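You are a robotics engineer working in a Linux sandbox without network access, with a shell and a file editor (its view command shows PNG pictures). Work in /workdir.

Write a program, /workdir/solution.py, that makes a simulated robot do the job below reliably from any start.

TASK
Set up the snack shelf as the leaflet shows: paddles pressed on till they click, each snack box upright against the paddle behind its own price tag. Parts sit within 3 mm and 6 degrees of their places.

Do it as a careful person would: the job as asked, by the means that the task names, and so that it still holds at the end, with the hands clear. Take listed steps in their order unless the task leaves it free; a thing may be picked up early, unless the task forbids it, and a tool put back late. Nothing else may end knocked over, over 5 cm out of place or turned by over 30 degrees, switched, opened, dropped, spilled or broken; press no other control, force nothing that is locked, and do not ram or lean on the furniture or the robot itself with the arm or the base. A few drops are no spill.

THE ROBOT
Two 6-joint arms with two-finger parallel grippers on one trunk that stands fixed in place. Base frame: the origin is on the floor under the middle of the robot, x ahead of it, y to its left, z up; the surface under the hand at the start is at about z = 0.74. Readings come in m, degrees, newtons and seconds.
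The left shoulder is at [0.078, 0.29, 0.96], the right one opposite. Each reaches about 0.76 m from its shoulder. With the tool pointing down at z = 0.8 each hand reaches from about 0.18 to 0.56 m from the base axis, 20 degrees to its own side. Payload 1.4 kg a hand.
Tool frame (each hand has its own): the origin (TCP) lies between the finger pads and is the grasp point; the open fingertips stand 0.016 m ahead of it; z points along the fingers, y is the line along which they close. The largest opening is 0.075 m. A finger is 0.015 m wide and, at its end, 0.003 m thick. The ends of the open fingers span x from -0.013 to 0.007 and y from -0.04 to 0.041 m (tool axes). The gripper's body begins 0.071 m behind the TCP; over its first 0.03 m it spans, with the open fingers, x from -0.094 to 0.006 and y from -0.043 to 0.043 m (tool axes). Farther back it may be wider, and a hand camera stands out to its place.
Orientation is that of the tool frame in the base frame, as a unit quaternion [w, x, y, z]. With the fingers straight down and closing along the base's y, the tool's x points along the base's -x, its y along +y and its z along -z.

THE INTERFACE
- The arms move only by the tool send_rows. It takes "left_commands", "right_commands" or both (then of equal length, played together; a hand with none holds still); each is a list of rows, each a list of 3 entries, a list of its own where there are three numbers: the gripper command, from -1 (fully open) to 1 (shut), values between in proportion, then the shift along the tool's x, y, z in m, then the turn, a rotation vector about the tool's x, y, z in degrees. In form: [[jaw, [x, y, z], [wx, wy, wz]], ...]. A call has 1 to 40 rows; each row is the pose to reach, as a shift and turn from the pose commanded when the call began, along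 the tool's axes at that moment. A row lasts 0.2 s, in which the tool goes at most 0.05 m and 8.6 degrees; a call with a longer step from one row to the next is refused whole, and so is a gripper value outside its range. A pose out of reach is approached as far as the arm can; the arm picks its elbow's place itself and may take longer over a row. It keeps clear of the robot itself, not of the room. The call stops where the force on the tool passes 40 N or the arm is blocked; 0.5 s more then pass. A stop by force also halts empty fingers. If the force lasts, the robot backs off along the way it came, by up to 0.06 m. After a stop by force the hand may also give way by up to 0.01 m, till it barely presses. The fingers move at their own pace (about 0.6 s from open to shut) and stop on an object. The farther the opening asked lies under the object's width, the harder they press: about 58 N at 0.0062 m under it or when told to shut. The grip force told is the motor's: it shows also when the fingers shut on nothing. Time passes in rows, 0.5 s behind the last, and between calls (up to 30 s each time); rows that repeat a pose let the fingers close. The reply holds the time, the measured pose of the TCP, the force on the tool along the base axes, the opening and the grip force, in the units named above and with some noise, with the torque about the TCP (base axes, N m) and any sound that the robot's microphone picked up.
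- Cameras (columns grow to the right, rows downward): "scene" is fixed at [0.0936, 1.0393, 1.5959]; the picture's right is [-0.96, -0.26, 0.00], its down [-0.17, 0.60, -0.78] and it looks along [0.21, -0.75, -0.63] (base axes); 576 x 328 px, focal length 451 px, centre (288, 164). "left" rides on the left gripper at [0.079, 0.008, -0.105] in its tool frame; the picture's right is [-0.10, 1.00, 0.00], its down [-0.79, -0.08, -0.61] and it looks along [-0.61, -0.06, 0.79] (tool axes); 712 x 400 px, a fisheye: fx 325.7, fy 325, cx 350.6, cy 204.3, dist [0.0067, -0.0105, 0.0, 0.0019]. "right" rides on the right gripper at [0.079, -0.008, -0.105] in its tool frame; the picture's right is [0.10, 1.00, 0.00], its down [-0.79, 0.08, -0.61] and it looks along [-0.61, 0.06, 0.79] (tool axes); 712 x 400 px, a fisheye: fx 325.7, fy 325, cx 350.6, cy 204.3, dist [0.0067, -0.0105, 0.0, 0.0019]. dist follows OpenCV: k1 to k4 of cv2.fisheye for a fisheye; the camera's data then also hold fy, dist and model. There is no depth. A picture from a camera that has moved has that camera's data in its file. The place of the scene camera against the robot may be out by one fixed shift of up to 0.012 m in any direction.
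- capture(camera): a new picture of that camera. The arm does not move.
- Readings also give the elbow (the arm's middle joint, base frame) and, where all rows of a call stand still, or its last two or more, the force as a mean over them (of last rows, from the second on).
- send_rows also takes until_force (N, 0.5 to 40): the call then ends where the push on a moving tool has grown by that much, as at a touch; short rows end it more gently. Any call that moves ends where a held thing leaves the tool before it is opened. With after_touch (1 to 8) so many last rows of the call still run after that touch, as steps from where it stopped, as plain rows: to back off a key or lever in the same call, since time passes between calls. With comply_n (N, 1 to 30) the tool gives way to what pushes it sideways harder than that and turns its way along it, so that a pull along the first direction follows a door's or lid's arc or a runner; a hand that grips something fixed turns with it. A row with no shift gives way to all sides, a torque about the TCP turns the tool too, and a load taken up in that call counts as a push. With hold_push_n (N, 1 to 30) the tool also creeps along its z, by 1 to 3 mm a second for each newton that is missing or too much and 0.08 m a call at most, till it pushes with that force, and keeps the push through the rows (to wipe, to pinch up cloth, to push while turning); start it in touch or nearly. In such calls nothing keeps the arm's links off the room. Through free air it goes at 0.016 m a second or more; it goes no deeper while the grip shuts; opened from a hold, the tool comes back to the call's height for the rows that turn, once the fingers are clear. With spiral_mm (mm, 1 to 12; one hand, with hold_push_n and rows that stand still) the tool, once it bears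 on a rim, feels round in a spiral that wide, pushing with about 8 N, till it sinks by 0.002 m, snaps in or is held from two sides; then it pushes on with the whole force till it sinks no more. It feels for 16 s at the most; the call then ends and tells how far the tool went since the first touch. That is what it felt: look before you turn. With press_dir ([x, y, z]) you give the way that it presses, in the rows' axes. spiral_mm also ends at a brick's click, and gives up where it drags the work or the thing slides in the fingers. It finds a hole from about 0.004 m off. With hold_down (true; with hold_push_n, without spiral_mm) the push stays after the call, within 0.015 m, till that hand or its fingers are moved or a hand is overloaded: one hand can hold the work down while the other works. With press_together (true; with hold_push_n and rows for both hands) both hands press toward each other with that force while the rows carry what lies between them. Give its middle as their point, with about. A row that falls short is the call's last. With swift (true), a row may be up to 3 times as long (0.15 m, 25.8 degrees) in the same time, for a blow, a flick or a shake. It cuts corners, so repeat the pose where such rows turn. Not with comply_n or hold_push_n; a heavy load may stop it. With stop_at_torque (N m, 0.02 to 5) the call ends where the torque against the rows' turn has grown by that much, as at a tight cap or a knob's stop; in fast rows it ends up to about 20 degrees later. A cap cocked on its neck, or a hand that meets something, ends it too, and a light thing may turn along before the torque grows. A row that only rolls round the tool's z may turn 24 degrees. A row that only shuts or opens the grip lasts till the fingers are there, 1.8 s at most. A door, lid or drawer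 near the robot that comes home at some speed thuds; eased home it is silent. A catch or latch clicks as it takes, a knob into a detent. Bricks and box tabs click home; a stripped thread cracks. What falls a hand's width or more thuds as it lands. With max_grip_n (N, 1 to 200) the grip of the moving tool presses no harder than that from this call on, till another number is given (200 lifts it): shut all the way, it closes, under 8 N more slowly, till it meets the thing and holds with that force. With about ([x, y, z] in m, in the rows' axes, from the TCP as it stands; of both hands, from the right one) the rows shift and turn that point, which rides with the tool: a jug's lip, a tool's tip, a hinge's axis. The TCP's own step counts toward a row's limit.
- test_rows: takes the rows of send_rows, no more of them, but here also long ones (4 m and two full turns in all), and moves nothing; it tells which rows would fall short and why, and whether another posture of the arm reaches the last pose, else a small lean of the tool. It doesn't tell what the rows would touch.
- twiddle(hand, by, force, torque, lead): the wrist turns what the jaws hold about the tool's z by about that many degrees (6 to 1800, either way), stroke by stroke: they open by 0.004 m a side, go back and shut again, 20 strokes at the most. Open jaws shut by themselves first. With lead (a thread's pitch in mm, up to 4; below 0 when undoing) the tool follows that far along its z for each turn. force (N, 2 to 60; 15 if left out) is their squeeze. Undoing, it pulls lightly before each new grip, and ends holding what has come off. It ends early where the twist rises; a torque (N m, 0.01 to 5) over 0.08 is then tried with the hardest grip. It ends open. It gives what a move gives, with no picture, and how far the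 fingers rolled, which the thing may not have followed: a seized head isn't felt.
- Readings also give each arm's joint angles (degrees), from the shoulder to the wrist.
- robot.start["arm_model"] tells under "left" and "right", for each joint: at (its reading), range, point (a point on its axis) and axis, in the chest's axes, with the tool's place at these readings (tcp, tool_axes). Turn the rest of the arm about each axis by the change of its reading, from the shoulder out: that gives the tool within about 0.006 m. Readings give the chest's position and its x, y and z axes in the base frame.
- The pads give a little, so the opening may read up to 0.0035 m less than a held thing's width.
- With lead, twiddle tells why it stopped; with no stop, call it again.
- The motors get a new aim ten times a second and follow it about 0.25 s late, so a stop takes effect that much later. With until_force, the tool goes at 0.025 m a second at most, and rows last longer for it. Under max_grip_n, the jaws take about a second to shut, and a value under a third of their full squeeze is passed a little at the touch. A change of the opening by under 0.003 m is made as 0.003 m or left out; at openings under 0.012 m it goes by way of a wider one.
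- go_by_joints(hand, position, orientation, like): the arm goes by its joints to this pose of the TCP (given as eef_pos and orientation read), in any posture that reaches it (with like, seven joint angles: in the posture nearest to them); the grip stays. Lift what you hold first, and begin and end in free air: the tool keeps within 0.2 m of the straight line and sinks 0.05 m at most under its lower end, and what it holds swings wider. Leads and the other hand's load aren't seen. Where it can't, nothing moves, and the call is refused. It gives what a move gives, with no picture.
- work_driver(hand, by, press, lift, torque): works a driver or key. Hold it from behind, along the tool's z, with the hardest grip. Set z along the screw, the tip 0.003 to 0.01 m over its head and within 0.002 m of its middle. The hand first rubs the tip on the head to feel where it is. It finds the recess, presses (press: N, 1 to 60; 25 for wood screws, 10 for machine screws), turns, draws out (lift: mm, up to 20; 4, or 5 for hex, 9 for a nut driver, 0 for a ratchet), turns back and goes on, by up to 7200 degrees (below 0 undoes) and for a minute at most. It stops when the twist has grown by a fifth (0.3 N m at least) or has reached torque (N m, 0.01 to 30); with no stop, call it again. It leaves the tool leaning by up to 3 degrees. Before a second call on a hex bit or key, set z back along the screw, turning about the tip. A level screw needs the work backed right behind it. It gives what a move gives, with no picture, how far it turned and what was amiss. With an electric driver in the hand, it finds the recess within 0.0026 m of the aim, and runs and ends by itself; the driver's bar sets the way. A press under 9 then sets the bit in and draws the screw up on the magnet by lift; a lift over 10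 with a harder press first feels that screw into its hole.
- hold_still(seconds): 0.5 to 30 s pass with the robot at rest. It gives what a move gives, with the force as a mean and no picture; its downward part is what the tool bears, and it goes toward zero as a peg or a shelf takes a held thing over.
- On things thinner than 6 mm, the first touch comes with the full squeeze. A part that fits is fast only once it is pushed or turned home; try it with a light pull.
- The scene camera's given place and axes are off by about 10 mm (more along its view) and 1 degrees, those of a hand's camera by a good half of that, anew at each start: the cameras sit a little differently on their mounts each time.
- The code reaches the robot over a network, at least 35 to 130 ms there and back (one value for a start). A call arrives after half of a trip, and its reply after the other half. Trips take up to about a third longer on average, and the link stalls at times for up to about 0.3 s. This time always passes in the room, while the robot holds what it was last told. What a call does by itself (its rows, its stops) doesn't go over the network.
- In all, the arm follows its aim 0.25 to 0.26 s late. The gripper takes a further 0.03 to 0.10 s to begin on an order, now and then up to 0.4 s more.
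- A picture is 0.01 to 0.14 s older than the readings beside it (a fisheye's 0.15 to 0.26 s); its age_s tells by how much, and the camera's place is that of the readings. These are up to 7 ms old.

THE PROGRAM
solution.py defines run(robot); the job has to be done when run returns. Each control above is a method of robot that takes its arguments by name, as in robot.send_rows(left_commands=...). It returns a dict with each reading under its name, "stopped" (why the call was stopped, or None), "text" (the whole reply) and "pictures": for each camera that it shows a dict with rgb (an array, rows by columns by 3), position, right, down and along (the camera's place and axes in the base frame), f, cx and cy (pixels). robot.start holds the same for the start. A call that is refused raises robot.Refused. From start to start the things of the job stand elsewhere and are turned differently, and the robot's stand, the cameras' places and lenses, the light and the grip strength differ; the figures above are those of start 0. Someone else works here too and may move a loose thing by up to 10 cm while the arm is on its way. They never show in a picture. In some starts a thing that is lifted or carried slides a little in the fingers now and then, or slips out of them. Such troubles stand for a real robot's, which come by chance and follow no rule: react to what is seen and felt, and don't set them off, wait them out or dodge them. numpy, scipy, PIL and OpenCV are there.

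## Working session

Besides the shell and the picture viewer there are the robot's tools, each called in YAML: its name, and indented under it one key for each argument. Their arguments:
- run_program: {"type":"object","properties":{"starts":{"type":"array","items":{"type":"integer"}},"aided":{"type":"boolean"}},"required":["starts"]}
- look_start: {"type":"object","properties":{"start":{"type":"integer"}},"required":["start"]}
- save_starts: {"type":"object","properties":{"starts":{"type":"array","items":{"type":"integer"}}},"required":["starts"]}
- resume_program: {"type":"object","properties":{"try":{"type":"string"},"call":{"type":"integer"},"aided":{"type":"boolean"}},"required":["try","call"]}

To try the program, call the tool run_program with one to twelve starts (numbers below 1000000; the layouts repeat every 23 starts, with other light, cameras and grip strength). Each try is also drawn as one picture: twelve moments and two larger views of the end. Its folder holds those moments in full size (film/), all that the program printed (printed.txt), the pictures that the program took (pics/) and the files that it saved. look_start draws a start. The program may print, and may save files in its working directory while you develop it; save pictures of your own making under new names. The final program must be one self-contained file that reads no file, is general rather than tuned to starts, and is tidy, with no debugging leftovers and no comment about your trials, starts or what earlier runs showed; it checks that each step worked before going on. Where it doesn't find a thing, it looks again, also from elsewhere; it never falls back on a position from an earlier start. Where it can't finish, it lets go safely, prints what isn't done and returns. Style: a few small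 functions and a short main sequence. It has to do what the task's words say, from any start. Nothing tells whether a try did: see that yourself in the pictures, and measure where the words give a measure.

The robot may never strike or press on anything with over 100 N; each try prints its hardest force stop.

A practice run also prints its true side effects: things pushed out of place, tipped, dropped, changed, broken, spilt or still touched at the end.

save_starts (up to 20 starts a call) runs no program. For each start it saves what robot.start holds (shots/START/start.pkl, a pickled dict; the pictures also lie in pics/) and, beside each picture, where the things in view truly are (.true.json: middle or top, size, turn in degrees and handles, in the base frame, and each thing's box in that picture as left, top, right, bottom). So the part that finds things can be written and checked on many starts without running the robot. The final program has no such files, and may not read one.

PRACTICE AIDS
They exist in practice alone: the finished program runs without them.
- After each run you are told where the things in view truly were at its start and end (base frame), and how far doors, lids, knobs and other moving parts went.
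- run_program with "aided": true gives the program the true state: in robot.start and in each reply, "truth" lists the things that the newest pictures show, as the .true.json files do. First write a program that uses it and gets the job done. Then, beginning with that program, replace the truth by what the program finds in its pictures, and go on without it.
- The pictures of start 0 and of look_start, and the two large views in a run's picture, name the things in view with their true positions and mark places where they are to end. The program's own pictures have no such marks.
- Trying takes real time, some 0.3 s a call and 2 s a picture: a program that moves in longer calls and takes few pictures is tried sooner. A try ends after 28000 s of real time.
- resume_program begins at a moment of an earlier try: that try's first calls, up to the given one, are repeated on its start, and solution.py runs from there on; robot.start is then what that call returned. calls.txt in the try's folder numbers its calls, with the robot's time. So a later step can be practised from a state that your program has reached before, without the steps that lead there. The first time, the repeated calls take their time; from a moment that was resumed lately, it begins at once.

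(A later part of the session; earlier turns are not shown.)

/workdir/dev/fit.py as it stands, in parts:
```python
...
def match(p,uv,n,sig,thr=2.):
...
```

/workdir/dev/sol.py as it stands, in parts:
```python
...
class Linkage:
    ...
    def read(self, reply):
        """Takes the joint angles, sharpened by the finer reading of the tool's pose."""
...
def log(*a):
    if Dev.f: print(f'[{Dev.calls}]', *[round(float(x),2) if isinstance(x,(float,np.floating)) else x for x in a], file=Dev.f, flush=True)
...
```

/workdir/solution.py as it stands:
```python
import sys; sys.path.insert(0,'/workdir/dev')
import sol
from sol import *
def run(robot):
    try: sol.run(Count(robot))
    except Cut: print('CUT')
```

```bash
cd /workdir; cat src/g_plan.py src/i_run.py dev/tail.py dev/build.py dev/x6.py; cat sm rs lg
```

```text
# ---------------------------------------------------------------- choosing grips

REGRIP = 7
FAST, ACROSS = np.zeros(6), np.array([1, 0, 0, 0, 0, 1])
SPOTS = flat(*grid(range(240, 561, 40), range(-400, 401, 40), range(0, 360, 30)).T)


def straight_down(depth, touch=0, start=0):
    """A way into a place, as shifts of it: one to travel to, one to take aim from, and legs of (shift, push in N)."""
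    return move(0, start, depth + 30), move(z=depth + 6), [[(move(z=touch), (0, 0, 0)), (UPRIGHT, (0, 0, -1.4))]]


class Place:
    """Where a part may be put: a spot on a bearer and the ways into it.

    Free are the components of its pose that nothing there sets; leeway is how far off it may seem when it is in.
    """

    def __init__(self, kind, bearer, local, ways, free=FAST, leeway=(5, 5, 4.5), turn=UPRIGHT):
        self.kind, self.bearer, self.local, self.ways, self.free, self.leeway, self.turn = kind, bearer, local, ways, free, leeway, turn

    def frame(self):
        return self.local if self.bearer is None else self.bearer.pose() @ self.local

    def pose(self, shift=UPRIGHT):
        return self.frame() @ shift @ self.turn

    def turned(self):
        """The same place for each way round that the part may be."""
        return [Place(self.kind, self.bearer, self.local, self.ways, self.free, self.leeway, self.turn @ way) for way in self.kind.turns]

    def offset(self, part):
        return step_of(inv(self.frame()) @ part.pose() @ inv(self.turn))

    def miss(self, part, shift=UPRIGHT):
        """How far the part's lower corners are from where this shift has them: across, along and above."""
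        corners = carry(shift @ self.turn, part.shape.corners.reshape(-1, 3))
        low = corners[corners[:, 2] < corners[:, 2].min() + 10]
        off = carry(inv(self.frame()) @ part.pose() @ inv(shift @ self.turn), low) - low
        return np.r_[abs(off[:, :2]).max(0), off[:, 2].max()]

    def holds(self, part):
        """Whether the part sits here as it should."""
        middle = move(*part.shape.points.mean(0))
        off = step_of(inv(self.pose() @ middle) @ part.pose() @ part.kind.turns @ middle)
        near = (norm(off[:, :3] / (3.3 - 1.1 * self.free[:3]), axis=1) < 1) & (norm(off[:, 3:], axis=1) < 5)
        return part.known and part.bearer is self.bearer and (part.latched if part.kind is PADDLE else near.any())


class Planner:
    """Weighs all grips of both arms on a part, and the stops on the way at which it could be gripped anew."""

    def __init__(self, arms, part, failures, shunned):
        kind, self.arms, self.part, self.holder = part.kind, arms, part, part.bearer if part.bearer in arms else None
        self.grips, self.widths, self.openings, self.costs = kind.grips, kind.widths, kind.openings, kind.costs
        self.tilts = [76] * len(kind.grips) + [110] * bool(self.holder)
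        if self.holder:
            like = norm(step_of(part.local @ kind.grips), axis=1).argmin()
            self.grips = np.r_[self.grips, [part.planned if part.slip() < 6 else inv(part.local)]]
            self.widths, self.openings, self.costs = [np.r_[each, each[like]] for each in (self.widths, self.openings, self.costs)]
        self.shunned = np.reshape(shunned, (-1, 2))
        self.solids = {arm: solids_round(arm, part) for arm in arms}
        self.blame = {arm: sum(5 * (norm(step_of(inv(grip) @ self.grips), axis=1) < 25) for *who, grip in failures if who == [arm, part])
                      for arm in arms}

    def reach_costs(self, arm, poses, wanted=True, lift=45):
        tools = poses[:, None] @ self.grips
        tilt = np.degrees(np.arccos(np.clip(-tools[..., 2, 2], -1, 1)))
        costs, some = np.full(tilt.shape, np.inf), (tilt < self.tilts) & wanted
        spare, above = arm.room_at(tools[some]), arm.room_at(move(z=lift) @ tools[some])
        costs[some] = np.where((spare > 2) & (above > 5 - lift / 8), 4 * ramp(spare, 12, 2) ** 2 + 4 * ramp(above, 10, -3) ** 2, np.inf)
        return costs + (tilt / 45) ** 2 + self.costs + self.blame[arm] + ramp(poses[:, 1, 3:] * arm.side, 0, -300)

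    def crowd_costs(self, arm, pose, solids, wanted, spare=100):
        """What it costs to come near the part itself and, opened by spare only, near the solids."""
        costs, clear = np.full(len(self.grips), np.inf), np.inf
        if wanted.any():
            for some, openings in ([(pose, self.part.shape.boxes)], self.openings), (solids, np.minimum(self.openings, self.widths + spare)):
                if some:
                    balls = {opening: hand_balls(arm.side, opening) for opening in set(openings[wanted])}
                    hands = np.array([balls[opening] for opening in openings[wanted]])
                    clear = np.minimum(clear, Obstacles(some).clearance(pose @ self.grips[wanted], hands))
            costs[wanted] = np.where(clear > .5, 8 * ramp(clear, 6, .5) ** 2, np.inf)
        return costs

    def grip_costs(self, pose, spare=100, lift=45):
        """The cost of each grip of one arm and then of the other, with the part at this pose."""
        reach = [self.reach_costs(arm, pose[None], True, lift)[0] for arm in self.arms]
        return np.concatenate([costs + self.crowd_costs(arm, pose, self.solids[arm], costs < np.inf, spare)
                               for arm, costs in zip(self.arms, reach)])

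    @staticmethod
    def by_way_of(stops, ends):
        """The least cost from each grip and from each stop to an end."""
        for _ in range(3):
            from_stop = (stops + ends).min(1) + REGRIP
            ends = np.minimum(ends, (stops + from_stop[:, None]).min(0))
        return ends, from_stop

    def table_stops(self, starts, ends):
        """The free spots on the table that promise most, and the least cost from each grip to an end by way of any."""
        places, costs, obstacles = [], [], Obstacles(self.part.world.solids(np.eye(4), self.part))
        for rest, _ in self.part.kind.rests[:2]:
            outline = carry(rest, self.part.shape.points[::10]) * [1, 1, 0]
            alone = self.crowd_costs(self.arms[0], rest, [], np.ones(len(self.grips), bool))
            for spots in [SPOTS[k::12] for k in range(12 // len(self.part.kind.turns))]:
                free = spots[(obstacles.distance(carry(spots, outline)).min((1, 2)) > 22)
                             & (norm(spots[:, None, :2, 3] - self.shunned, axis=-1) > 50).all(1)]
                costs.append(np.hstack([self.reach_costs(arm, free @ rest, alone < np.inf) + alone for arm in self.arms]))
                places += [(spot, rest) for spot in free]
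        costs = np.concatenate(costs)
        ends, onward = self.by_way_of(costs, ends)
        through = (costs + starts).min(1) + onward
        chosen = np.argsort(through)[np.unique(np.geomspace(1, max(1, np.isfinite(through).sum()), 40).astype(int)) - 1]
        return [Place(self.part.kind, None, places[i][0], [straight_down(0)], ON_TABLE, (12, 12, 9), places[i][1]) for i in chosen], ends

    def plan(self, goal, stops=None):
        """The whole cost, and arm, grip and place for the next move."""
        if self.holder:
            starts = np.full(2 * len(self.grips), np.inf)
            starts[(self.arms.index(self.holder) + 1) * len(self.grips) - 1] = 0
        else:
            starts = self.grip_costs(self.part.pose())
        places = goal.turned()
        costs = 1.5 * np.array([self.grip_costs(place.pose(), 3, goal.ways[0][0][2, 3]) for place in places])
        ends, direct = costs.min(0), (starts + costs.min(0)).min()
        if direct > REGRIP + 4 + starts.min() + ends.min() or direct == np.inf:
            if stops is None:
                stops, ends = self.table_stops(starts, ends)
            stops = [way for stop in stops for way in stop.turned()]
            if stops:
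                at_stops = np.array([self.grip_costs(stop.pose()) + 4 * (stop.bearer is not None) for stop in stops])
                costs, places = np.r_[costs, at_stops + self.by_way_of(at_stops, ends)[1][:, None]], places + stops
        place, choice = np.unravel_index((costs + starts).argmin(), costs.shape)
        return (costs + starts).min(), self.arms[choice // len(self.grips)], choice % len(self.grips), places[place]


def run(robot):
    job = Job(robot)
    steps = job.steps()
    try:
        job.survey()
        for goals in steps:
            if job.fill(goals):
                break
    except robot.Refused as refusal:
        print('The robot refused a call:', refusal)
    job.empty_hands()
    job.park()
    undone = [goal.kind.name for goals in steps for goal in job.empty(goals)]
    print('Not in place: ' + ', '.join(undone) if undone else 'The shelf is set up.')


# ================================================================ DEV
import pickle, time, os
np.set_printoptions(precision=1, suppress=True, linewidth=190)
class Dev: w=1; limit=900; secs=3000; t0=None; calls=0; pic=None; fits=[]; n=0; obs=[]; f=None; truth=None
def log(*a):
    if Dev.f: print(f'[{Dev.calls}]', *[round(float(x),2) if isinstance(x,(float,np.floating)) else x for x in a], file=Dev.f, flush=True)
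def force(arm): return np.array(arm.reply[arm.name+'_wrist_force']), [l for l in arm.reply['text'].split('\n') if 'sound' in l.lower() or 'click' in l]
def overlay(p,fits):
    im=cv2.resize(p.rgb,None,fx=2,fy=2,interpolation=cv2.INTER_CUBIC)
    for F in fits:
        if hasattr(F,'matched'):
            for u,m in zip(p.project(carry(F.pose,F.edge[0])),F.matched): cv2.circle(im,tuple(np.round((u+.5)*32-8).astype(int).tolist()),16,(0,255,0) if m else (255,0,0),-1,cv2.LINE_AA,4)
    return im
def note(p,t,F):
    if not Dev.f: return
    if p is not Dev.pic: Dev.pic,Dev.fits=p,[]
    Dev.fits.append(F); cv2.imwrite(f'o{Dev.calls:04}.jpg',overlay(p,Dev.fits)[:,:,::-1],[1,80])
    log('    fit',t.kind.name,f'{F.support:.2f} n{F.amount:.0f} s{F.surprise:.1f}')
    pickle.dump((Dev.calls,t.kind.name,t.bearer is p.arm,p.arm.name,p.gap,p.arm.mount(),p.arm.table_colour,p.focal,p.centre,p.dist,F.guess,F.doubt,F.others,F.pose,F.support),open('obs.pkl','ab'))
def show_stock(job,pictures):
    if not Dev.f: return
    for k,ts in job.stock.items():
        for t in ts: log('STOCK',k.name,*((t.pose()[:3,3],round(yaw_of(t.pose())),np.array(t.note)*100) if t in job.world.things else ['MISSING']))
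    for a in job.arms: log('ERR',a.errors[OFFSET],a.errors[SAG],a.errors[GIVE],a.errors[BASE],a.errors[MOUNT])
class P(pickle.Pickler):
    def persistent_id(s,o): return 'robot' if isinstance(o,Count) else ('kind',o.name) if isinstance(o,Kind) and o in STOCK else None
def checkpoint(*state):
    if not Dev.f: return
    for a in state[0].arms: a.reply={k:v for k,v in a.reply.items() if k!='pictures'}
    P(open(f'c{Dev.calls:04}.pkl','wb')).dump(state); log('CHECKPOINT')
def recall(path,robot):
    class U(pickle.Unpickler):
        def persistent_load(s,i): return robot if i=='robot' else [k for k in STOCK if k.name==i[1]][0]
        def find_class(s,m,n): return globals()[n] if n in globals() and not m.startswith('numpy') else super().find_class(m,n)
    Dev.calls=int(path[-8:-4]); return U(open(path,'rb')).load()
class Cut(BaseException): pass
class Count:
    def __init__(s,r): s._r,s.start,s.Refused=r,r.start,r.Refused; Dev.f=open('log.txt','w'); pickle.dump(r.start,open('start.pkl','wb'))
    def __getattr__(s,n):
        def g(**k):
            Dev.t0=Dev.t0 or time.time()
            if Dev.calls>=Dev.limit or time.time()-Dev.t0>Dev.secs: log('CUT OFF'); raise Cut()
            Dev.calls+=1; r=getattr(s._r,n)(**k); Dev.truth=r.get('truth') or Dev.truth
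            pickle.dump((Dev.calls,n,{a:b for a,b in r.items() if a not in('pictures','text')},{a:b for a,b in k.items()}),open('calls.pkl','ab'))
            t=[l for l in r['text'].split('\n') if not l.startswith(('left_','right_','time_s','chest','left joints allow','right joints allow','stops so far')) and l.strip() and n!='capture']
            if t: log('      text',' / '.join(t)[:260])
            return r
        return g
NAMES={'shelf':'shelf','track':'track','paddle':'paddle','divider':'lane divider','tag block':'tag block','rack':'rack','leaflet':'leaflet'}
def truth_of(t):
    if not Dev.truth: return None
    n=t.kind.name.split(); T=[x for x in Dev.truth if (NAMES[t.kind.name] in x['name'] and (n[0]!='shelf' or 'leaflet' not in x['name']) if t.kind.name in NAMES else n[0] in x['name'] and n[1] in x['name'])]
    c=t.shape.corners.reshape(-1,3); c=(c.min(0)+c.max(0))/2*[1,1,1]
    if t.kind is SHELF: c[2]=35
    p=carry(t.pose(),c[None])[0]; T=[x for x in T if 'centre' in x]
    if not T: return None
    x=min(T,key=lambda x:norm(np.array(x['centre'])*1000-[0,0,TABLE]-p))
    return np.r_[np.array(x['centre'])*1000-[0,0,TABLE]-p,(x['yaw']-yaw_of(t.pose())+90)%180-90,x['tilt']-np.degrees(np.arccos(np.clip(t.pose()[2,2],-1,1)))]
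def compare(arm,targets):
    if not Dev.f: return
    for t in dict.fromkeys([*targets,arm.held]):
        e=truth_of(t) if t else None
        if e is not None: log('    true',t.kind.name,np.round(e).astype(int),*(['slip',round(t.slip(),1)] if t is arm.held else []))
import glob,sys,os
src=''.join(open(f).read() for f in sorted(glob.glob('/workdir/src/[a-z]_*.py')))+open('/workdir/dev/tail.py').read()
if not os.path.exists('/workdir/dev/sol.py') or open('/workdir/dev/sol.py').read()!=src: open('/workdir/dev/sol.py','w').write(src)
if __name__=='__main__': open('/workdir/solution.py','w').write("import sys; sys.path.insert(0,'/workdir/dev')\nimport sol\nfrom sol import *\n"+open(sys.argv[1]).read())
def run(robot):
    try: sol.run(Count(robot))
    except Cut: print('CUT')
#!/usr/bin/env python3
"""compact story of runs: sm RUNGLOB"""
import sys,glob,re
for d in sorted(sum([glob.glob(f'/workdir/runs/{a}' if '_' in a else f'/workdir/runs/{a}_*') for a in sys.argv[1:]],[])):
    out=[]; n=0
    for l in open(d+'/log.txt'):
        m=re.match(r'\[(\d+)\] +(.*)',l)
        if not m: continue
        n,t=int(m[1]),m[2]
        if t.startswith('PLAN'):
            p=re.match(r'PLAN (.*?) ([\d.]+) (left|right) (\S+) to (.*)',t); w=p[1].split()
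            nm=w[0][:2] if len(w)==1 else w[0][0]+w[1][0].upper()
            out.append(f'{n}>' if p[4]=='False' else f'| {n}:{nm}{p[3][0].upper()}{p[4]}'+(f'({float(p[2]):.0f})' if float(p[2])>12 else ''))
        elif t.startswith('seen'): out[-1]+='s'
        elif t.startswith('hover'): out[-1]+='h'
        elif t.startswith('MISSING'): out.append(f'!!{n}:'+t)
        elif t.startswith('LOOK'): out.append(f'LOOK{n}')
        elif t.startswith('STOCK') and 'MISSING' in t: out.append('-'+t[6:-8])
        elif t.startswith('STEP'): out.append('\n   ' if t.split()[2]=='0' else f'UNDONE{t.split()[2]}')
        elif t.startswith('CUT'): out.append('CUT')
        elif t.startswith('text'):
            if 'snap' in t or 'click' in t: out[-1:]=[''.join(out[-1:])+'*']
            elif 'out of reach' in t: out.append(f'<{n} reach>')
            else: out.append(f'<{n} {t[5:70]}>')
        elif t.startswith('EVENT'): out.append(f'<{n} {t[6:]}>')
    print(d.split('/')[-1],' '.join(out),f'end{n}')
#!/bin/bash
# rs RUN CALL FIRST LAST MORE : solution.py resumes from a checkpoint
cd /workdir; printf "PATH='/workdir/runs/$1/c%04d.pkl'; FIRST,LAST,MORE=$3,$4,$5\n" $2 | cat - dev/x7.py > dev/x8.py; dev/py build.py x8.py
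#!/bin/bash
# lg RUN [from] [to] [exclude]
d=$(ls -d /workdir/runs/$1* | head -1)
awk -v a=${2:-0} -v b=${3:-99999} '{n=substr($1,2)+0; if(n>=a&&n<=b) print}' $d/log.txt | grep -v '^\[[0-9]*\]     [a-z]* *[a-z]* *\[' | grep -Ev "${4:-CHECKP}" | sed 's/array(//g; s/, \[\])//; s/  */ /g' | cut -c1-200
```

```bash
cd /workdir; cat src/h_job.py
```

```text
# ---------------------------------------------------------------- handling the parts

STOCK = {SHELF: 1, LEAFLET: 1, **dict.fromkeys(BOXES, 1), TRACK: 3, BLOCK: 1, **dict.fromkeys(TAGS, 1), DIVIDER: 2, RACK: 1, PADDLE: 3}
# Tool poses from which the left hand looks over its half of the table: x, y, z, heading, lean. The right mirrors them.
PARKED = (230, 450, 235, 0, 0)
VIEWS = [(265, 470, 220, 0, 0), (265, 260, 220, 0, 0), (290, 50, 220, -10, 0), (400, 20, 225, -10, 10), (490, 70, 240, -15, 22),
         (420, 240, 220, -50, 8), (390, 270, 220, 10, 6), (510, 280, 240, 0, 20), (490, 480, 240, 10, 20), (390, 500, 220, 10, 6)]
RUB = [(1.5, -2), (-2.5, -1), (3, 0), (-3, 1), (1, 2)]
SLIP = np.array([1, .03, 1, .05, 1.5, .05])  # how a thing can shift between the finger pads


def view_pose(arm, view):
    x, y, z, heading, lean = view
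    return tool_at((x, y * arm.side, z), heading * arm.side, lean)


def onto_tongue(way):
    """A paddle's way onto its tongue: it is drawn over the tongue's top till its socket drops on."""
    return move(z=46), move(0, -2.5 * way, 22.5), [[
        (move(0, -2.5 * way, 16.5), (0, 0, 0)), (move(0, 3 * way, 16.5), (0, .6 * way, -1.6)), (move(z=2), (0, 0, -1))]]


def along_wall():
    """A divider's way into its guides: nose down, into the back guide first, and down along the back wall."""
    def at(y, height, push=(0, 0, 0), dip=3):
        return move(0, 84 + y, height) @ turn(0, dip) @ move(0, -84), push

    return at(-13, 80)[0], at(-3, 46)[0], [[at(-1, 37), at(0, 34, (0, .2, -1.2))], [at(1.5, 28, (0, .8, 0)), at(1.5, 22, (0, .8, -1.2))],
                                           [at(1.5, 10, (0, .7, -1)), at(1, 0, (0, .3, -1.5), 0)]]


def corner_first(side, face):
    """A tag's way into its slot: tipped so that one corner enters, over to the slot's wall and to its end, and down."""
    def at(x, y, height, push=(0, 0, 0), tilt=5, lean=6):
        return (move(x * side, y * face, height) @ turn(1, tilt * side) @ turn(0, -lean * face) @ move(-25 * side, -2 * face),
                np.multiply(push, (side, face, 1)))

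    return at(21, -1, 40)[0], at(21, 0, 18)[0], [[
        at(21, 0, 11), at(21, 1, 10, (0, .2, -.6)), at(21, 3, 8, (0, 1.1, -.7)), at(26, 2.5, 7.5, (1.7, .4, -.7)),
        at(26, 2.5, 3, (1.2, .3, -1), 3, 2), at(25.6, 2.3, 0, (.3, .1, -1.4), 1, 0)]]


def against_paddle():
    """A box's way: down in front of its paddle, back till its foot presses against it, and onto the track."""
    def at(y, height, push=(0, 0, 0)):
        return move(0, 18 + y, height) @ turn(0, 1.5) @ move(0, -18), push

    return at(-22, 72)[0], at(-9, 11)[0], [[at(-3, 7), at(2, 5, (0, .9, 0)), at(2, 1, (0, .9, -1.3))]]


class Job:
    def __init__(self, robot):
        self.world = World()
        self.arms = [Arm(robot, self.world, name) for name in SIDE]
        self.stock = {kind: [Thing(self.world, kind) for _ in range(count)] for kind, count in STOCK.items()}
        self.shelf, self.random = self.stock[SHELF][0], np.random.default_rng(0)
        self.failures, self.shunned, self.trims, self.baffled = [], [], {}, 0

    # -------------------------------------------- looking

    def park(self, but=None):
        for arm in self.arms:
            if arm is not but and norm(step_of(inv(view_pose(arm, PARKED)) @ arm.pose())) > 40:
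                arm.travel(view_pose(arm, PARKED))

    def look_from(self, arm, views):
        self.park(arm)
        pictures = []
        for view in views:
            tool = arm.poses_at(arm.joints_along(view_pose(arm, view)))
            if Obstacles(solids_round(arm, arm.held)).clearance(tool[None], arm.balls())[0] > 5:
                arm.travel(tool)
                pictures.append(arm.look())
        return pictures

    def survey(self):
        """Calibrates the arms and cameras on the shelf, and finds all things."""
        world, sets = self.world, []
        for arm in self.arms:
            arm.resume()
        for arm in self.arms:
            sets.append(self.look_from(arm, VIEWS))
            calibrate_camera(world, sets[-1])
        for _ in range(3):
            pictures = sets[0] + sets[1]
            for picture in pictures:
                picture.forget()
            if any(find(world, [self.shelf], some, 2) for some in sets):
                break
            sets = [self.look_from(arm, self.other_views()) for arm in self.arms]
        else:
            return
        left = Chart(pictures).best_pictures(self.shelf)
        for least in .85, .75, .6:
            left = [picture for picture in left if picture.arm.drift(30) or not world.measure(picture, self.shelf, least, 4).good]
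        if not self.take_stock(pictures):
            self.look_again()

    def other_views(self):
        return VIEWS + self.random.uniform(-1, 1, (len(VIEWS), 5)) * [25, 50, 10, 20, 6] + [10, 0, -10, 0, 6]

    def take_stock(self, pictures):
        """Looks for what is missing; tells whether all is found."""
        for effort in 1, 3:
            for things in self.stock.values():
                missing = [thing for thing in things if not thing.known]
                if missing:
                    find(self.world, missing, pictures, effort)
        show_stock(self, pictures)
        return all(thing.known for things in self.stock.values() for thing in things if thing.kind not in HOLDERS)

    def look_again(self, near=None):
        """Looks from other places, first round the point near, and drops and finds anew what has moved."""
        log('LOOK AGAIN', near)
        for reach in [330] * (near is not None) + [np.inf]:
            views, pictures = self.other_views(), []
            for arm in self.arms:
                some = [view for view in views if near is None or norm([view[0] + 60 - near[0], view[1] * arm.side - near[1]]) < reach]
                pictures += self.look_from(arm, some) if some else []
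            chart = Chart(pictures)
            for thing in self.world.things:
                if thing.bearer is None:
                    thing.loosen(ON_TABLE)
                    thing.known = confirm(self.world, thing, chart, 2, 1) > .45
            self.recover(chart, .62)
            if self.take_stock(pictures):
                return
        self.recover(chart, .4)

    def recover(self, chart, enough):
        """Takes back the parts that were missed on the shelf, if they are there after all."""
        for thing in itertools.chain(*self.stock.values()):
            if not thing.known and thing.bearer in self.world.things:
                thing.loosen(ON_TABLE * 2)
                thing.known = confirm(self.world, thing, chart, 2, 1) > enough

    def spot(self, picture, thing):
        """Measures a thing that may have shifted a little; tells whether the picture agrees with it."""
        world, held = self.world, thing.bearer in self.arms
        free, borne = SLIP if held else ON_TABLE, thing.bearer in world.things
        thing.loosen(free * (.05 if borne else .3))
        fit = world.fit(picture, thing)
        for enough, wider in (.85, 4), (.65, 10):
            if fit.share() < enough and not thing.latched:
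                state = world.state()
                thing.loosen(free * wider + (.1 if held else .5))
                wide = world.fit(picture, thing, 3)
                gain = wide.support * wide.amount - fit.support * fit.amount
                if wide.share() > max(fit.share(), .65) and gain > 4 + 10 * borne + .06 * fit.amount + wide.surprise ** 2:
                    log('WIDE', thing.kind.name, fit.share(), wide.share(), gain, wide.surprise, step_of(inv(fit.pose) @ wide.pose))
                    fit = wide
                else:
                    world.restore(state)
        if fit.share() > .55 and fit.amount and fit.surprise < 6:
            world.learn(picture, thing, fit)
        note(picture, thing, fit)
        return fit.share() > .5 or thing.latched

    def watch(self, arm, *targets):
        """Takes a picture and refines the estimates by it; the first target has to be in its place. Returns those that are."""
        arm.check_grip()
        picture, tool = arm.look(True), arm.pose()[:3, 3]
        others = [thing for thing in self.world.things if thing not in (*targets, arm.held) and thing.kind not in (LEAFLET, *HOLDERS)]
        for thing in sorted(others, key=lambda thing: norm(thing.pose()[:3, 3] - tool) - 150 * (thing is self.shelf))[:2]:
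            note(picture, thing, self.world.measure(picture, thing, .75, 1))  # KEEP
        found = [thing for thing in dict.fromkeys([*targets, arm.held]) if thing and self.spot(picture, thing)]
        compare(arm, targets)
        if targets and targets[0] not in found:
            raise Missing(targets[0])
        return found

    def inspect(self, goals):
        """Looks at the whole shelf from two sides, and measures the parts in these places against it."""
        parts = [part for goal in goals for part in self.stock[goal.kind] if goal.holds(part)]
        middle, found = self.shelf.pose()[:3, 3], []
        arm = min(self.arms, key=lambda arm: norm(arm.pose()[:3, 3] - middle))
        self.park(arm)
        for part in parts:
            part.loosen(ON_TABLE * .1 + (part.kind in BOXES) * (ON_TABLE * .6 + ACROSS * .6))
        for aside in 60, -60:
            x, y, _ = middle + [0, aside * arm.side, 0]
            out = np.array([x - 60, y - 300 * arm.side])
            arm.travel(tool_at((x, y, 235), np.degrees(np.arctan2(out[1], out[0])) / 2, 35 * ramp(norm(out), 330, 650)))
            found += self.watch(arm, self.shelf, *parts)
            log('INSPECT', *[step_of(inv(goal.pose()) @ part.pose())[:3] * np.r_[np.diag(part.local)[:2].round(), 1] for goal, part in zip(goals, parts)])
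        for part in parts:
            if part not in found:
                raise Missing(part)

    # -------------------------------------------- handling

    def take(self, arm, part, grip):
        """Grips the part and lifts it; tells whether it is in the hand."""
        kind = part.kind

        def tool(height):
            return move(z=height) @ part.pose() @ kind.grips[grip]

        depth = carry(part.pose(), part.shape.corners)[..., 2].max() - tool(0)[2, 3] + 16
        self.park(arm)
        arm.opening, arm.squeeze, expected = kind.openings[grip], 200, part.pose()
        arm.travel(tool(depth + 35))
        self.watch(arm, part)
        for _ in range(4):
            if norm((part.pose() - expected)[:3, 3]) > 25:
                raise Missing(part)
            if not arm.settle(tool(depth + 5), tool(0)):
                return False
            self.watch(arm, part)
            off = step_of(inv(tool(depth + 5)) @ arm.pose())
            log('hover miss', off)
            if abs(off[1]) < 1.5 and norm(off) < 4:
                break
        arm.slide([tool(0)], 8)
        off = step_of(inv(arm.pose()) @ tool(0))
        if norm(off) < 9:
            arm.set_fingers(0, kind.force)
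        log('grip', off, arm.gap, arm.reply[arm.name + '_gripper_force'])
        if not -4.5 < arm.gap - kind.widths[grip] < 2.5:
            arm.set_fingers(kind.openings[grip])
            arm.lift(depth + 35)
            return False
        arm.held, arm.grasp, arm.clicked, part.planned = part, arm.gap, False, kind.grips[grip]
        height = 25 if part.bearer is None else 60
        part.put(arm, pose_of(off * [1, 0, 1, 0, 1, 0]) @ inv(kind.grips[grip]), SLIP * 1.5 + .45)
        arm.lift(height, 5)
        self.watch(arm)
        return True

    def take_aim(self, arm, place, shift, onward, within):
        """Brings the held part to this shift of its place, unless it is there already; tells whether it is near."""
        for _ in range(3):
            if norm(place.miss(arm.held, shift)[:2]) > within:
                if not arm.settle(arm.bringing(place.pose(shift)), arm.bringing(place.pose(onward))):
                    return False
                log('above', step_of(inv(place.pose(shift)) @ arm.held.pose()))
        return norm(place.miss(arm.held, shift)[:2]) < within + 4

    def sink(self, arm, place, leg, leeway):
        """Takes the held part along a leg of its way, rubbing it to and fro if it sticks; tells whether it got down."""
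        end = leg[-1][0]
        for rubs in 0, 1:
            if not arm.guide([place.pose(shift) for shift, _ in leg], [place.frame()[:3, :3] @ push for _, push in leg]):
                return False
            height = place.miss(arm.held, end)[2]
            log('sunk', rubs, step_of(inv(place.frame()) @ arm.held.pose() @ inv(place.turn)), height)
            if height < leeway:
                return True
            leg = [(move(x, y, height) @ end, (.5 * np.sign(x), 0, -1.3)) for x, y in RUB] + leg[-1:]
        return False

    def lower(self, arm, place):
        """Brings the held part down into its place; tells whether it got there."""
        part, targets = arm.held, [] if place.bearer is None else [self.shelf, place.bearer]
        rooms = [arm.room_at(arm.bringing(place.pose(low))) for _, low, _ in place.ways]
        ways = [place.ways[i] for i in np.argsort(rooms)[::-1] if rooms[i] >= min(max(rooms), 5)]
        if part.slip() > 6:
            part.planned = inv(part.local)
        self.park(arm)
        offset = trim = self.trims.get((arm, part), 0) * place.free
        for high, low, legs in (ways * 4)[:4]:
            low, legs = pose_of(offset) @ low, [[(pose_of(offset) @ shift, push) for shift, push in leg] for leg in legs]
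            arm.travel(arm.bringing(place.pose(high)))
            self.watch(arm, *targets)
            if part.slip() > 10 or not self.take_aim(arm, place, high, low, 5):
                return False
            if high[2, 3] - low[2, 3] > 50:
                arm.slide([arm.bringing(place.pose(move(z=(high - low)[2, 3] * .45) @ low))])
            arm.settle(arm.bringing(place.pose(low)), arm.bringing(place.pose(legs[0][0][0])))
            self.watch(arm, *targets)
            down = (part.slip() < 10 and self.take_aim(arm, place, low, legs[0][0][0], 6 if place.bearer is None else 1.6)
                    and all(self.sink(arm, place, leg, place.leeway[2] if leg is legs[-1] else 2.5) for leg in legs))
            self.watch(arm, *targets)
            log('  seen', place.offset(part), place.miss(part))
            if down and (place.miss(part, pose_of(trim))[:2] < place.leeway[:2]).all():
                catch = part.kind is PADDLE and place.bearer is not None
                part.latched = catch and (arm.clicked or any(arm.press(force) for force in (14, 19, 24, 29, 34)))
                if part.latched or not catch:
                    return True
            if place.free.any():
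                offset = offset - .55 * place.free * (place.offset(part) - trim).clip(-5, 5)
            else:
                offset = self.random.uniform(-1, 1, 6) * [1.2, 1.2, 0, 0, 0, .5]
            arm.lift(max(high[2, 3] - place.offset(part)[2], 3), 8)
            if part.slip() > 10:
                return False
        return False

    def let_go(self, arm, place):
        """Releases the part and looks at it; how far it is from where it seemed in the hand trims the next try."""
        part, arm.held, seemed = arm.held, None, place.offset(arm.held)
        part.put(place.bearer, place.local @ pose_of(seemed * place.free) @ place.turn, place.free * 1.2 + .35)
        arm.relax()
        arm.set_fingers(min(75, arm.gap + 12))
        arm.lift(carry(part.pose(), part.shape.corners)[..., 2].max() - arm.pose()[2, 3] + 35, 8)
        self.watch(arm, part)
        if place.bearer is not None:
            self.trims[arm, part] = (seemed - place.offset(part)).clip(-4, 4) * [.8, 0, 0, 0, 0, 0]
        log('released', place.offset(part))

    def empty_hands(self):
        """Lays what a hand still holds on a free spot of the table, just as it hangs."""
        for arm in [arm for arm in self.arms if arm.held]:
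            part, tool, balls = arm.held, arm.pose(), arm.balls()
            tools = SPOTS @ move(*-tool[:2, 3], 1 - (carry(tool, balls[:, :3])[:, 2] - balls[:, 3]).min()) @ tool
            tools = tools[np.argsort(-arm.room_at(tools))[:400:4]]
            tool = tools[Obstacles(solids_round(arm, part)).clearance(move(z=40) @ tools, balls).round().argmax()]
            part.known = False
            with contextlib.suppress(Missing):
                arm.travel(move(z=40) @ tool)
                arm.slide([tool], 6)
            arm.held = None
            arm.set_fingers(min(75, arm.gap + 20))
            arm.lift(110, 8)

    # -------------------------------------------- the steps

    def empty(self, goals):
        return [goal for goal in goals if not any(goal.holds(part) for part in self.stock[goal.kind])]

    def plan(self, goal, goals):
        """The cheapest next move toward the goal: cost, arm, grip, place and part."""
        spare = [part for part in self.stock[goal.kind] if part.located() and (part.passing or not any(other.holds(part) for other in goals))]
        in_the_way = [part for part in spare if norm((part.pose() - goal.pose())[:3, 3]) < 40]
        spare = ([part for part in spare if part.bearer in self.arms] or in_the_way or spare) * goal.bearer.located()
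        slots = [other for other in goals if other is not goal
                 and all(norm((part.pose() - other.pose())[:3, 3]) > 10 for part in self.world.things)]
        stops = slots if goal.kind in (DIVIDER, *TAGS) else None
        plans = [(*Planner(self.arms, part, self.failures, self.shunned).plan(goal, stops), part) for part in spare]
        return min(plans, key=lambda plan: plan[0], default=[np.inf])

    def advance(self, goal, goals):
        """Makes one move toward the goal."""
        cost, *plan = self.plan(goal, goals)
        if cost == np.inf:
            log('NO PLAN', goal.kind.name)
            self.baffled += 1
            self.empty_hands()
            return self.look_again()
        arm, grip, place, part = plan
        log('PLAN', part.kind.name, round(cost, 1), arm.name, arm.held is None and part.kind.widths[grip], 'to', place.pose()[:3, 3])
        if not arm.held:
            if not self.take(arm, part, grip):
                self.failures.append((arm, part, part.kind.grips[grip]))
        elif self.lower(arm, place):
            part.passing = place.local is not goal.local
            self.let_go(arm, place)
        elif place.bearer is None and part.slip() < 10:
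            self.shunned.append(place.local[:2, 3])
        else:
            self.failures.append((arm, part, inv(part.local)))

    def fill(self, goals):
        """Does one step of the leaflet, the hardest place first, and checks it; returns the places that are still empty."""
        goal = None
        for _ in range(15 * len(goals)):
            checkpoint(self)
            try:
                empty = self.empty(goals)
                if empty:
                    if goal not in empty:
                        held = [arm.held.kind for arm in self.arms if arm.held]  # DEV
                        empty = [goal for goal in empty if goal.kind in held] or empty  # DEV
                        goal = max(empty, key=lambda goal: np.nan_to_num(self.plan(goal, goals)[0], posinf=0))
                    self.advance(goal, goals)
                if not self.empty(goals):
                    self.inspect(goals)
            except Missing as missing:
                thing = missing.args[0]
                log('MISSING', thing.kind.name)
                near, thing.known = thing.pose()[:2, 3], False
                self.look_again(near)
            if not self.empty(goals) or self.baffled > 2:
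                break
        log('STEP DONE', len(self.empty(goals)), time.process_time())
        return self.empty(goals)

    def steps(self):
        """The places of each step of the leaflet."""
        tipped = [corner_first(side, face) for side in (-1, 1) for face in (-1, 1)]
        return [[Place(TRACK, self.shelf, move(x, 5, 12.5), [straight_down(8, 4, -15)]) for x in LANES],
                [Place(PADDLE, track, move(0, 61.3, 13.5), [onto_tongue(-1), onto_tongue(1)]) for track in self.stock[TRACK]],
                [Place(DIVIDER, self.shelf, move(x, 5, 12.5), [along_wall()], FAST, (5, 7, 8)) for x in GUIDES],
                [Place(kind, self.shelf, move(x, -87, 18), tipped) for kind, x in zip(TAGS, LANES)],
                [Place(kind, self.shelf, move(x, 35.3, 26), [against_paddle()], ACROSS, (1.7, 8, 4.5)) for kind, x in zip(BOXES, LANES)]]
```

```bash
cd /workdir; cat > dev/final.py <<'EOF'
"""writes the self-contained solution.py from src/, without the dev lines"""
import glob,re,ast,sys
out=[]
for l in ''.join(open(f).read() for f in sorted(glob.glob('/workdir/src/[a-z]_*.py'))).split('\n'):
    if l.endswith('# KEEP'): l=re.sub(r'note\(picture, thing, (.*)\)  # KEEP',r'\1',l)
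    elif l.endswith('# DEV') or re.match(r'\s*(log|note|checkpoint|show_stock|compare)\(',l): continue
    out.append(l)
src='\n'.join(out); ast.parse(src)
assert not re.search(r'\b(log|note|checkpoint|show_stock|compare)\(',src.replace('np.log(','')) and 'Dev' not in src
open(sys.argv[1] if len(sys.argv)>1 else '/workdir/solution.py','w').write(src); print(len(out),'lines')
EOF
dev/py final.py /tmp/fin.py; python3 -m pyflakes /tmp/fin.py 2>&1 | head; cd /tmp && python3 -c "import fin"; cd /workdir; dev/py build.py x6.py
```

```text
1572 lines
python3.13: No module named pyflakes
```

run_program:
  starts: [27,31,33,37,39,40,42]
  aided: true

```text
start 27: the program ran to its end; ended at 1138 s after 497 calls; force stops 0; side effects: none; picture: runs/033_start27/film.png
truly, at the start (base frame, m): spare snack shelf middle [0.49, -0.09, 0.775], turned -87.0 degrees; lane divider middle [0.517, -0.278, 0.775], turned -88.0 degrees; lane divider middle [0.518, -0.322, 0.775], turned -88.0 degrees; pusher track middle [0.483, 0.136, 0.755], turned -67.0 degrees; yellow price tag middle [0.434, -0.412, 0.761], turned -82.0 degrees; yellow oat bites box middle [0.49, 0.246, 0.787], turned 88.0 degrees; pusher track middle [0.642, -0.099, 0.755], turned 175.0 degrees; red price tag middle [0.363, -0.422, 0.761], turned -82.0 degrees; red raisins box middle [0.631, 0.208, 0.787], turned -122.0 degrees; pusher track middle [0.297, 0.214, 0.755], turned 176.0 degrees; green price tag middle [0.399, -0.417, 0.761], turned -82.0 degrees; green apple chips box middle [0.389, -0.511, 0.787], turned 9.0 degrees; pusher paddle middle [0.743, -0.378, 0.777], turned -61.0 degrees; pusher paddle middle [0.537, -0.385, 0.777], turned -66.0 degrees; pusher paddle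 middle [0.504, -0.499, 0.777], turned -64.0 degrees; tag block middle [0.399, -0.417, 0.747], turned -82.0 degrees
truly, at the end (base frame, m): spare snack shelf middle [0.49, -0.09, 0.775], turned -87.0 degrees; lane divider middle [0.499, -0.135, 0.783], turned -87.0 degrees; lane divider middle [0.493, -0.045, 0.783], turned -87.0 degrees; pusher track middle [0.501, -0.18, 0.767], turned -87.0 degrees; yellow price tag middle [0.398, -0.006, 0.775], turned -87.0 degrees; yellow oat bites box middle [0.521, 0.001, 0.813], turned 93.0 degrees; pusher track middle [0.491, 0.0, 0.767], turned -87.0 degrees; red price tag middle [0.403, -0.096, 0.775], turned -86.0 degrees; red raisins box middle [0.526, -0.089, 0.813], turned 93.0 degrees; pusher track middle [0.496, -0.09, 0.767], turned -86.0 degrees; green price tag middle [0.408, -0.186, 0.775], turned -87.0 degrees; green apple chips box middle [0.531, -0.179, 0.813], turned 93.0 degrees; pusher paddle middle [0.562, -0.177, 0.804], turned -87.0 degrees; tag block middle [0.399, -0.413, 0.747], turned -82.0 degrees; divider rack middle [0.517, -0.3, 0.75], turned 2.0 degrees
The shelf is set up.

start 31: the program ran to its end; ended at 950 s after 427 calls; force stops 0; side effects: none; picture: runs/033_start31/film.png
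truly, at the start (base frame, m): spare snack shelf middle [0.471, -0.111, 0.775], turned -95.0 degrees; lane divider middle [0.52, -0.299, 0.775], turned -84.0 degrees; lane divider middle [0.525, -0.343, 0.775], turned -84.0 degrees; pusher track middle [0.278, -0.102, 0.755], turned 174.0 degrees; yellow price tag middle [0.386, -0.365, 0.761], turned -80.0 degrees; yellow oat bites box middle [0.428, 0.352, 0.787], turned -118.0 degrees; pusher track middle [0.502, 0.119, 0.755], turned 75.0 degrees; red price tag middle [0.315, -0.377, 0.761], turned -80.0 degrees; red raisins box middle [0.517, 0.341, 0.787], turned -107.0 degrees; pusher track middle [0.435, 0.218, 0.755], turned -74.0 degrees; green price tag middle [0.351, -0.371, 0.761], turned -80.0 degrees; green apple chips box middle [0.452, -0.527, 0.787], turned -159.0 degrees; pusher paddle middle [0.66, -0.442, 0.753], turned -68.0 degrees; pusher paddle middle [0.551, -0.42, 0.777], turned -59.0 degrees; pusher paddle middle [0.494, -0.446, 0.777], turned -88.0 degrees; tag block middle [0.351, -0.371, 0.747], turned -80.0 degrees
truly, at the end (base frame, m): spare snack shelf middle [0.471, -0.111, 0.775], turned -95.0 degrees; lane divider middle [0.481, -0.067, 0.783], turned -95.0 degrees; lane divider middle [0.473, -0.156, 0.783], turned -95.0 degrees; pusher track middle [0.477, -0.112, 0.767], turned -95.0 degrees; yellow price tag middle [0.392, -0.015, 0.775], turned -94.0 degrees; yellow oat bites box middle [0.514, -0.026, 0.813], turned -95.0 degrees; pusher track middle [0.484, -0.022, 0.767], turned -95.0 degrees; red price tag middle [0.384, -0.105, 0.775], turned -94.0 degrees; red raisins box middle [0.507, -0.112, 0.813], turned -95.0 degrees; pusher track middle [0.47, -0.202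, 0.767], turned -94.0 degrees; green price tag middle [0.377, -0.195, 0.775], turned -95.0 degrees; green apple chips box middle [0.499, -0.206, 0.813], turned -95.0 degrees; pusher paddle middle [0.53, -0.206, 0.804], turned -95.0 degrees; tag block middle [0.355, -0.369, 0.747], turned -81.0 degrees; divider rack middle [0.522, -0.32, 0.75], turned 6.0 degrees
The shelf is set up.

start 33: the program ran to its end; ended at 1133 s after 489 calls; force stops 0; side effects: none; picture: runs/033_start33/film.png
truly, at the start (base frame, m): spare snack shelf middle [0.425, 0.123, 0.775], turned -92.0 degrees; lane divider middle [0.497, -0.052, 0.775], turned -86.0 degrees; lane divider middle [0.501, -0.096, 0.775], turned -86.0 degrees; pusher track middle [0.399, 0.372, 0.755], turned 120.0 degrees; yellow price tag middle [0.413, -0.21, 0.761], turned -105.0 degrees; yellow oat bites box middle [0.341, 0.498, 0.787], turned -93.0 degrees; pusher track middle [0.289, 0.624, 0.755], turned 67.0 degrees; red price tag middle [0.343, -0.192, 0.761], turned -105.0 degrees; red raisins box middle [0.424, 0.481, 0.787], turned 173.0 degrees; pusher track middle [0.219, 0.344, 0.755], turned 176.0 degrees; green price tag middle [0.378, -0.201, 0.761], turned -105.0 degrees; green apple chips box middle [0.363, -0.323, 0.787], turned -67.0 degrees; pusher paddle middle [0.685, -0.188, 0.753], turned 177.0 degrees; pusher paddle middle [0.552, -0.214, 0.777], turned -100.0 degrees; pusher paddle middle [0.449, -0.309, 0.777], turned -130.0 degrees; tag block middle [0.378, -0.201, 0.747], turned -105.0 degrees
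truly, at the end (base frame, m): spare snack shelf middle [0.425, 0.123, 0.775], turned -92.0 degrees; lane divider middle [0.431, 0.168, 0.783], turned -91.0 degrees; lane divider middle [0.429, 0.078, 0.783], turned -91.0 degrees; pusher track middle [0.43, 0.124, 0.767], turned -91.0 degrees; yellow price tag middle [0.34, 0.216, 0.775], turned -92.0 degrees; yellow oat bites box middle [0.463, 0.211, 0.813], turned -92.0 degrees; pusher track middle [0.433, 0.213, 0.767], turned -91.0 degrees; red price tag middle [0.337, 0.125, 0.775], turned -92.0 degrees; red raisins box middle [0.46, 0.122, 0.813], turned 88.0 degrees; pusher track middle [0.428, 0.034, 0.767], turned -91.0 degrees; green price tag middle [0.335, 0.035, 0.775], turned -92.0 degrees; green apple chips box middle [0.457, 0.031, 0.813], turned -92.0 degrees; pusher paddle middle [0.489, 0.033, 0.804], turned -92.0 degrees; tag block middle [0.376, -0.203, 0.747], turned -104.0 degrees
The shelf is set up.

start 37: the program ran to its end; ended at 1064 s after 463 calls; force stops 0; side effects: none; picture: runs/033_start37/film.png
truly, at the start (base frame, m): spare snack shelf middle [0.493, 0.094, 0.775], turned -89.0 degrees; lane divider middle [0.444, -0.089, 0.775], turned -96.0 degrees; lane divider middle [0.439, -0.133, 0.775], turned -96.0 degrees; pusher track middle [0.424, 0.316, 0.755], turned 118.0 degrees; yellow price tag middle [0.481, -0.227, 0.761], turned -90.0 degrees; yellow oat bites box middle [0.378, 0.56, 0.787], turned -56.0 degrees; pusher track middle [0.619, 0.362, 0.755], turned -29.0 degrees; red price tag middle [0.409, -0.227, 0.761], turned -90.0 degrees; red raisins box middle [0.476, 0.593, 0.787], turned -23.0 degrees; pusher track middle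 [0.377, 0.445, 0.755], turned -80.0 degrees; green price tag middle [0.445, -0.227, 0.761], turned -90.0 degrees; green apple chips box middle [0.353, -0.32, 0.787], turned -119.0 degrees; pusher paddle middle [0.62, -0.172, 0.777], turned -91.0 degrees; pusher paddle middle [0.566, -0.227, 0.777], turned -72.0 degrees; pusher paddle middle [0.653, -0.287, 0.777], turned -105.0 degrees; tag block middle [0.445, -0.227, 0.747], turned -90.0 degrees
truly, at the end (base frame, m): spare snack shelf middle [0.493, 0.094, 0.775], turned -89.0 degrees; lane divider middle [0.498, 0.14, 0.783], turned -88.0 degrees; lane divider middle [0.5, 0.049, 0.783], turned -88.0 degrees; pusher track middle [0.499, 0.095, 0.767], turned -89.0 degrees; yellow price tag middle [0.404, 0.181, 0.775], turned -89.0 degrees; yellow oat bites box middle [0.526, 0.185, 0.813], turned -89.0 degrees; pusher track middle [0.497, 0.185, 0.767], turned -88.0 degrees; red price tag middle [0.406, 0.091, 0.775], turned -89.0 degrees; red raisins box middle [0.529, 0.095, 0.813], turned -89.0 degrees; pusher track middle [0.501, 0.004, 0.767], turned -89.0 degrees; green price tag middle [0.408, 0.001, 0.775], turned -88.0 degrees; green apple chips box middle [0.531, 0.004, 0.813], turned -89.0 degrees; pusher paddle middle [0.562, 0.006, 0.804], turned -89.0 degrees; tag block middle [0.446, -0.227, 0.747], turned -90.0 degrees
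The shelf is set up.

start 39: the program ran to its end; ended at 992 s after 446 calls; force stops 0; side effects: none; picture: runs/033_start39/film.png
truly, at the start (base frame, m): spare snack shelf middle [0.55, 0.013, 0.775], turned -74.0 degrees; lane divider middle [0.408, -0.19, 0.775], turned -98.0 degrees; lane divider middle [0.402, -0.234, 0.775], turned -98.0 degrees; pusher track middle [0.305, 0.147, 0.755], turned -15.0 degrees; yellow price tag middle [0.485, -0.327, 0.761], turned -93.0 degrees; yellow oat bites box middle [0.353, 0.336, 0.787], turned -96.0 degrees; pusher track middle [0.471, 0.246, 0.755], turned -76.0 degrees; red price tag middle [0.413, -0.323, 0.761], turned -93.0 degrees; red raisins box middle [0.608, 0.384, 0.787], turned -91.0 degrees; pusher track middle [0.476, 0.352, 0.755], turned -94.0 degrees; green price tag middle [0.449, -0.325, 0.761], turned -93.0 degrees; green apple chips box middle [0.447, -0.465, 0.787], turned 56.0 degrees; pusher paddle middle [0.623, -0.348, 0.777], turned -124.0 degrees; pusher paddle middle [0.553, -0.273, 0.777], turned -111.0 degrees; pusher paddle middle [0.573, -0.434, 0.777], turned -118.0 degrees; tag block middle [0.449, -0.325, 0.747], turned -93.0 degrees
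truly, at the end (base frame, m): spare snack shelf middle [0.55, 0.013, 0.775], turned -74.0 degrees; lane divider middle [0.567, -0.029, 0.783], turned -74.0 degrees; lane divider middle [0.543, 0.058, 0.783], turned -74.0 degrees; pusher track middle [0.555, 0.014, 0.767], turned -74.0 degrees; yellow price tag middle [0.441, 0.074, 0.775], turned -74.0 degrees; yellow oat bites box middle [0.559, 0.109, 0.813], turned -74.0 degrees; pusher track middle [0.58, -0.072, 0.767], turned -73.0 degrees; red price tag middle [0.466, -0.012, 0.775], turned -74.0 degrees; red raisins box middle [0.584, 0.023, 0.813], turned -74.0 degrees; pusher track middle [0.53, 0.101, 0.767], turned -74.0 degrees; green price tag middle [0.491, -0.098, 0.775], turned -74.0 degrees; green apple chips box middle [0.608, -0.063, 0.813], turned 106.0 degrees; pusher paddle middle [0.589, 0.118, 0.804], turned -74.0 degrees; tag block middle [0.449, -0.325, 0.747], turned -94.0 degrees; divider rack middle [0.406, -0.213, 0.75], turned -8.0 degrees
The shelf is set up.

start 40: the program ran to its end; ended at 1039 s after 463 calls; force stops 0; side effects: none; picture: runs/033_start40/film.png
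truly, at the start (base frame, m): spare snack shelf middle [0.539, -0.048, 0.775], turned -92.0 degrees; lane divider middle [0.451, -0.231, 0.775], turned -82.0 degrees; lane divider middle [0.457, -0.274, 0.775], turned -82.0 degrees; pusher track middle [0.519, 0.142, 0.755], turned 85.0 degrees; yellow price tag middle [0.452, -0.36, 0.761], turned -87.0 degrees; yellow oat bites box middle [0.527, 0.292, 0.787], turned -118.0 degrees; pusher track middle [0.487, 0.216, 0.755], turned -90.0 degrees; red price tag middle [0.38, -0.363, 0.761], turned -87.0 degrees; red raisins box middle [0.643, 0.389, 0.787], turned 94.0 degrees; pusher track middle [0.273, 0.178, 0.755], turned 29.0 degrees; green price tag middle [0.416, -0.361, 0.761], turned -87.0 degrees; green apple chips box middle [0.311, -0.43, 0.787], turned 60.0 degrees; pusher paddle middle [0.64, -0.438, 0.753], turned -130.0 degrees; pusher paddle middle [0.617, -0.347, 0.777], turned -93.0 degrees; pusher paddle middle [0.454, -0.493, 0.777], turned -89.0 degrees; tag block middle [0.416, -0.361, 0.747], turned -87.0 degrees
truly, at the end (base frame, m): spare snack shelf middle [0.539, -0.048, 0.775], turned -92.0 degrees; lane divider middle [0.543, -0.093, 0.783], turned -92.0 degrees; lane divider middle [0.547, -0.004, 0.783], turned -92.0 degrees; pusher track middle [0.542, -0.139, 0.767], turned -92.0 degrees; yellow price tag middle [0.456, 0.044, 0.775], turned -92.0 degrees; yellow oat bites box middle [0.578, 0.04, 0.813], turned -93.0 degrees; pusher track middle [0.548, 0.041, 0.767], turned -93.0 degrees; red price tag middle [0.452, -0.046, 0.775], turned -92.0 degrees; red raisins box middle [0.575, -0.049, 0.813], turned 87.0 degrees; pusher track middle [0.545, -0.049, 0.767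], turned -93.0 degrees; green price tag middle [0.449, -0.136, 0.775], turned -92.0 degrees; green apple chips box middle [0.571, -0.139, 0.813], turned 88.0 degrees; pusher paddle middle [0.602, -0.141, 0.804], turned -92.0 degrees; tag block middle [0.415, -0.361, 0.747], turned -88.0 degrees; divider rack middle [0.454, -0.252, 0.75], turned 7.0 degrees
The shelf is set up.

start 42: the program ran to its end; ended at 1115 s after 485 calls; force stops 0; side effects: none; picture: runs/033_start42/film.png
truly, at the start (base frame, m): spare snack shelf middle [0.441, -0.041, 0.775], turned -92.0 degrees; lane divider middle [0.35, -0.223, 0.775], turned -96.0 degrees; lane divider middle [0.346, -0.267, 0.775], turned -96.0 degrees; pusher track middle [0.587, -0.098, 0.755], turned 7.0 degrees; yellow price tag middle [0.323, -0.339, 0.761], turned -66.0 degrees; yellow oat bites box middle [0.465, 0.281, 0.787], turned -120.0 degrees; pusher track middle [0.264, -0.066, 0.755], turned -157.0 degrees; red price tag middle [0.257, -0.367, 0.761], turned -66.0 degrees; red raisins box middle [0.549, 0.306, 0.787], turned -55.0 degrees; pusher track middle [0.352, 0.171, 0.755], turned 64.0 degrees; green price tag middle [0.29, -0.353, 0.761], turned -66.0 degrees; green apple chips box middle [0.394, -0.463, 0.787], turned -80.0 degrees; pusher paddle middle [0.613, -0.414, 0.753], turned 45.0 degrees; pusher paddle middle [0.566, -0.305, 0.777], turned -126.0 degrees; pusher paddle middle [0.509, -0.456, 0.777], turned -89.0 degrees; divider rack middle [0.348, -0.245, 0.75], turned -6.0 degrees
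truly, at the end (base frame, m): spare snack shelf middle [0.441, -0.041, 0.775], turned -92.0 degrees; lane divider middle [0.448, 0.004, 0.783], turned -92.0 degrees; lane divider middle [0.445, -0.086, 0.783], turned -92.0 degrees; pusher track middle [0.447, -0.041, 0.767], turned -93.0 degrees; yellow price tag middle [0.356, 0.051, 0.775], turned -92.0 degrees; yellow oat bites box middle [0.479, 0.046, 0.813], turned -92.0 degrees; pusher track middle [0.444, -0.131, 0.767], turned -92.0 degrees; red price tag middle [0.354, -0.037, 0.775], turned -92.0 degrees; red raisins box middle [0.476, -0.042, 0.813], turned -92.0 degrees; pusher track middle [0.449, 0.049, 0.767], turned -93.0 degrees; green price tag middle [0.351, -0.128, 0.775], turned -92.0 degrees; green apple chips box middle [0.473, -0.133, 0.813], turned -92.0 degrees; pusher paddle middle [0.505, -0.133, 0.804], turned -92.0 degrees; tag block middle [0.294, -0.352, 0.747], turned -67.0 degrees; divider rack middle [0.348, -0.246, 0.75], turned -6.0 degrees
The shelf is set up.
```

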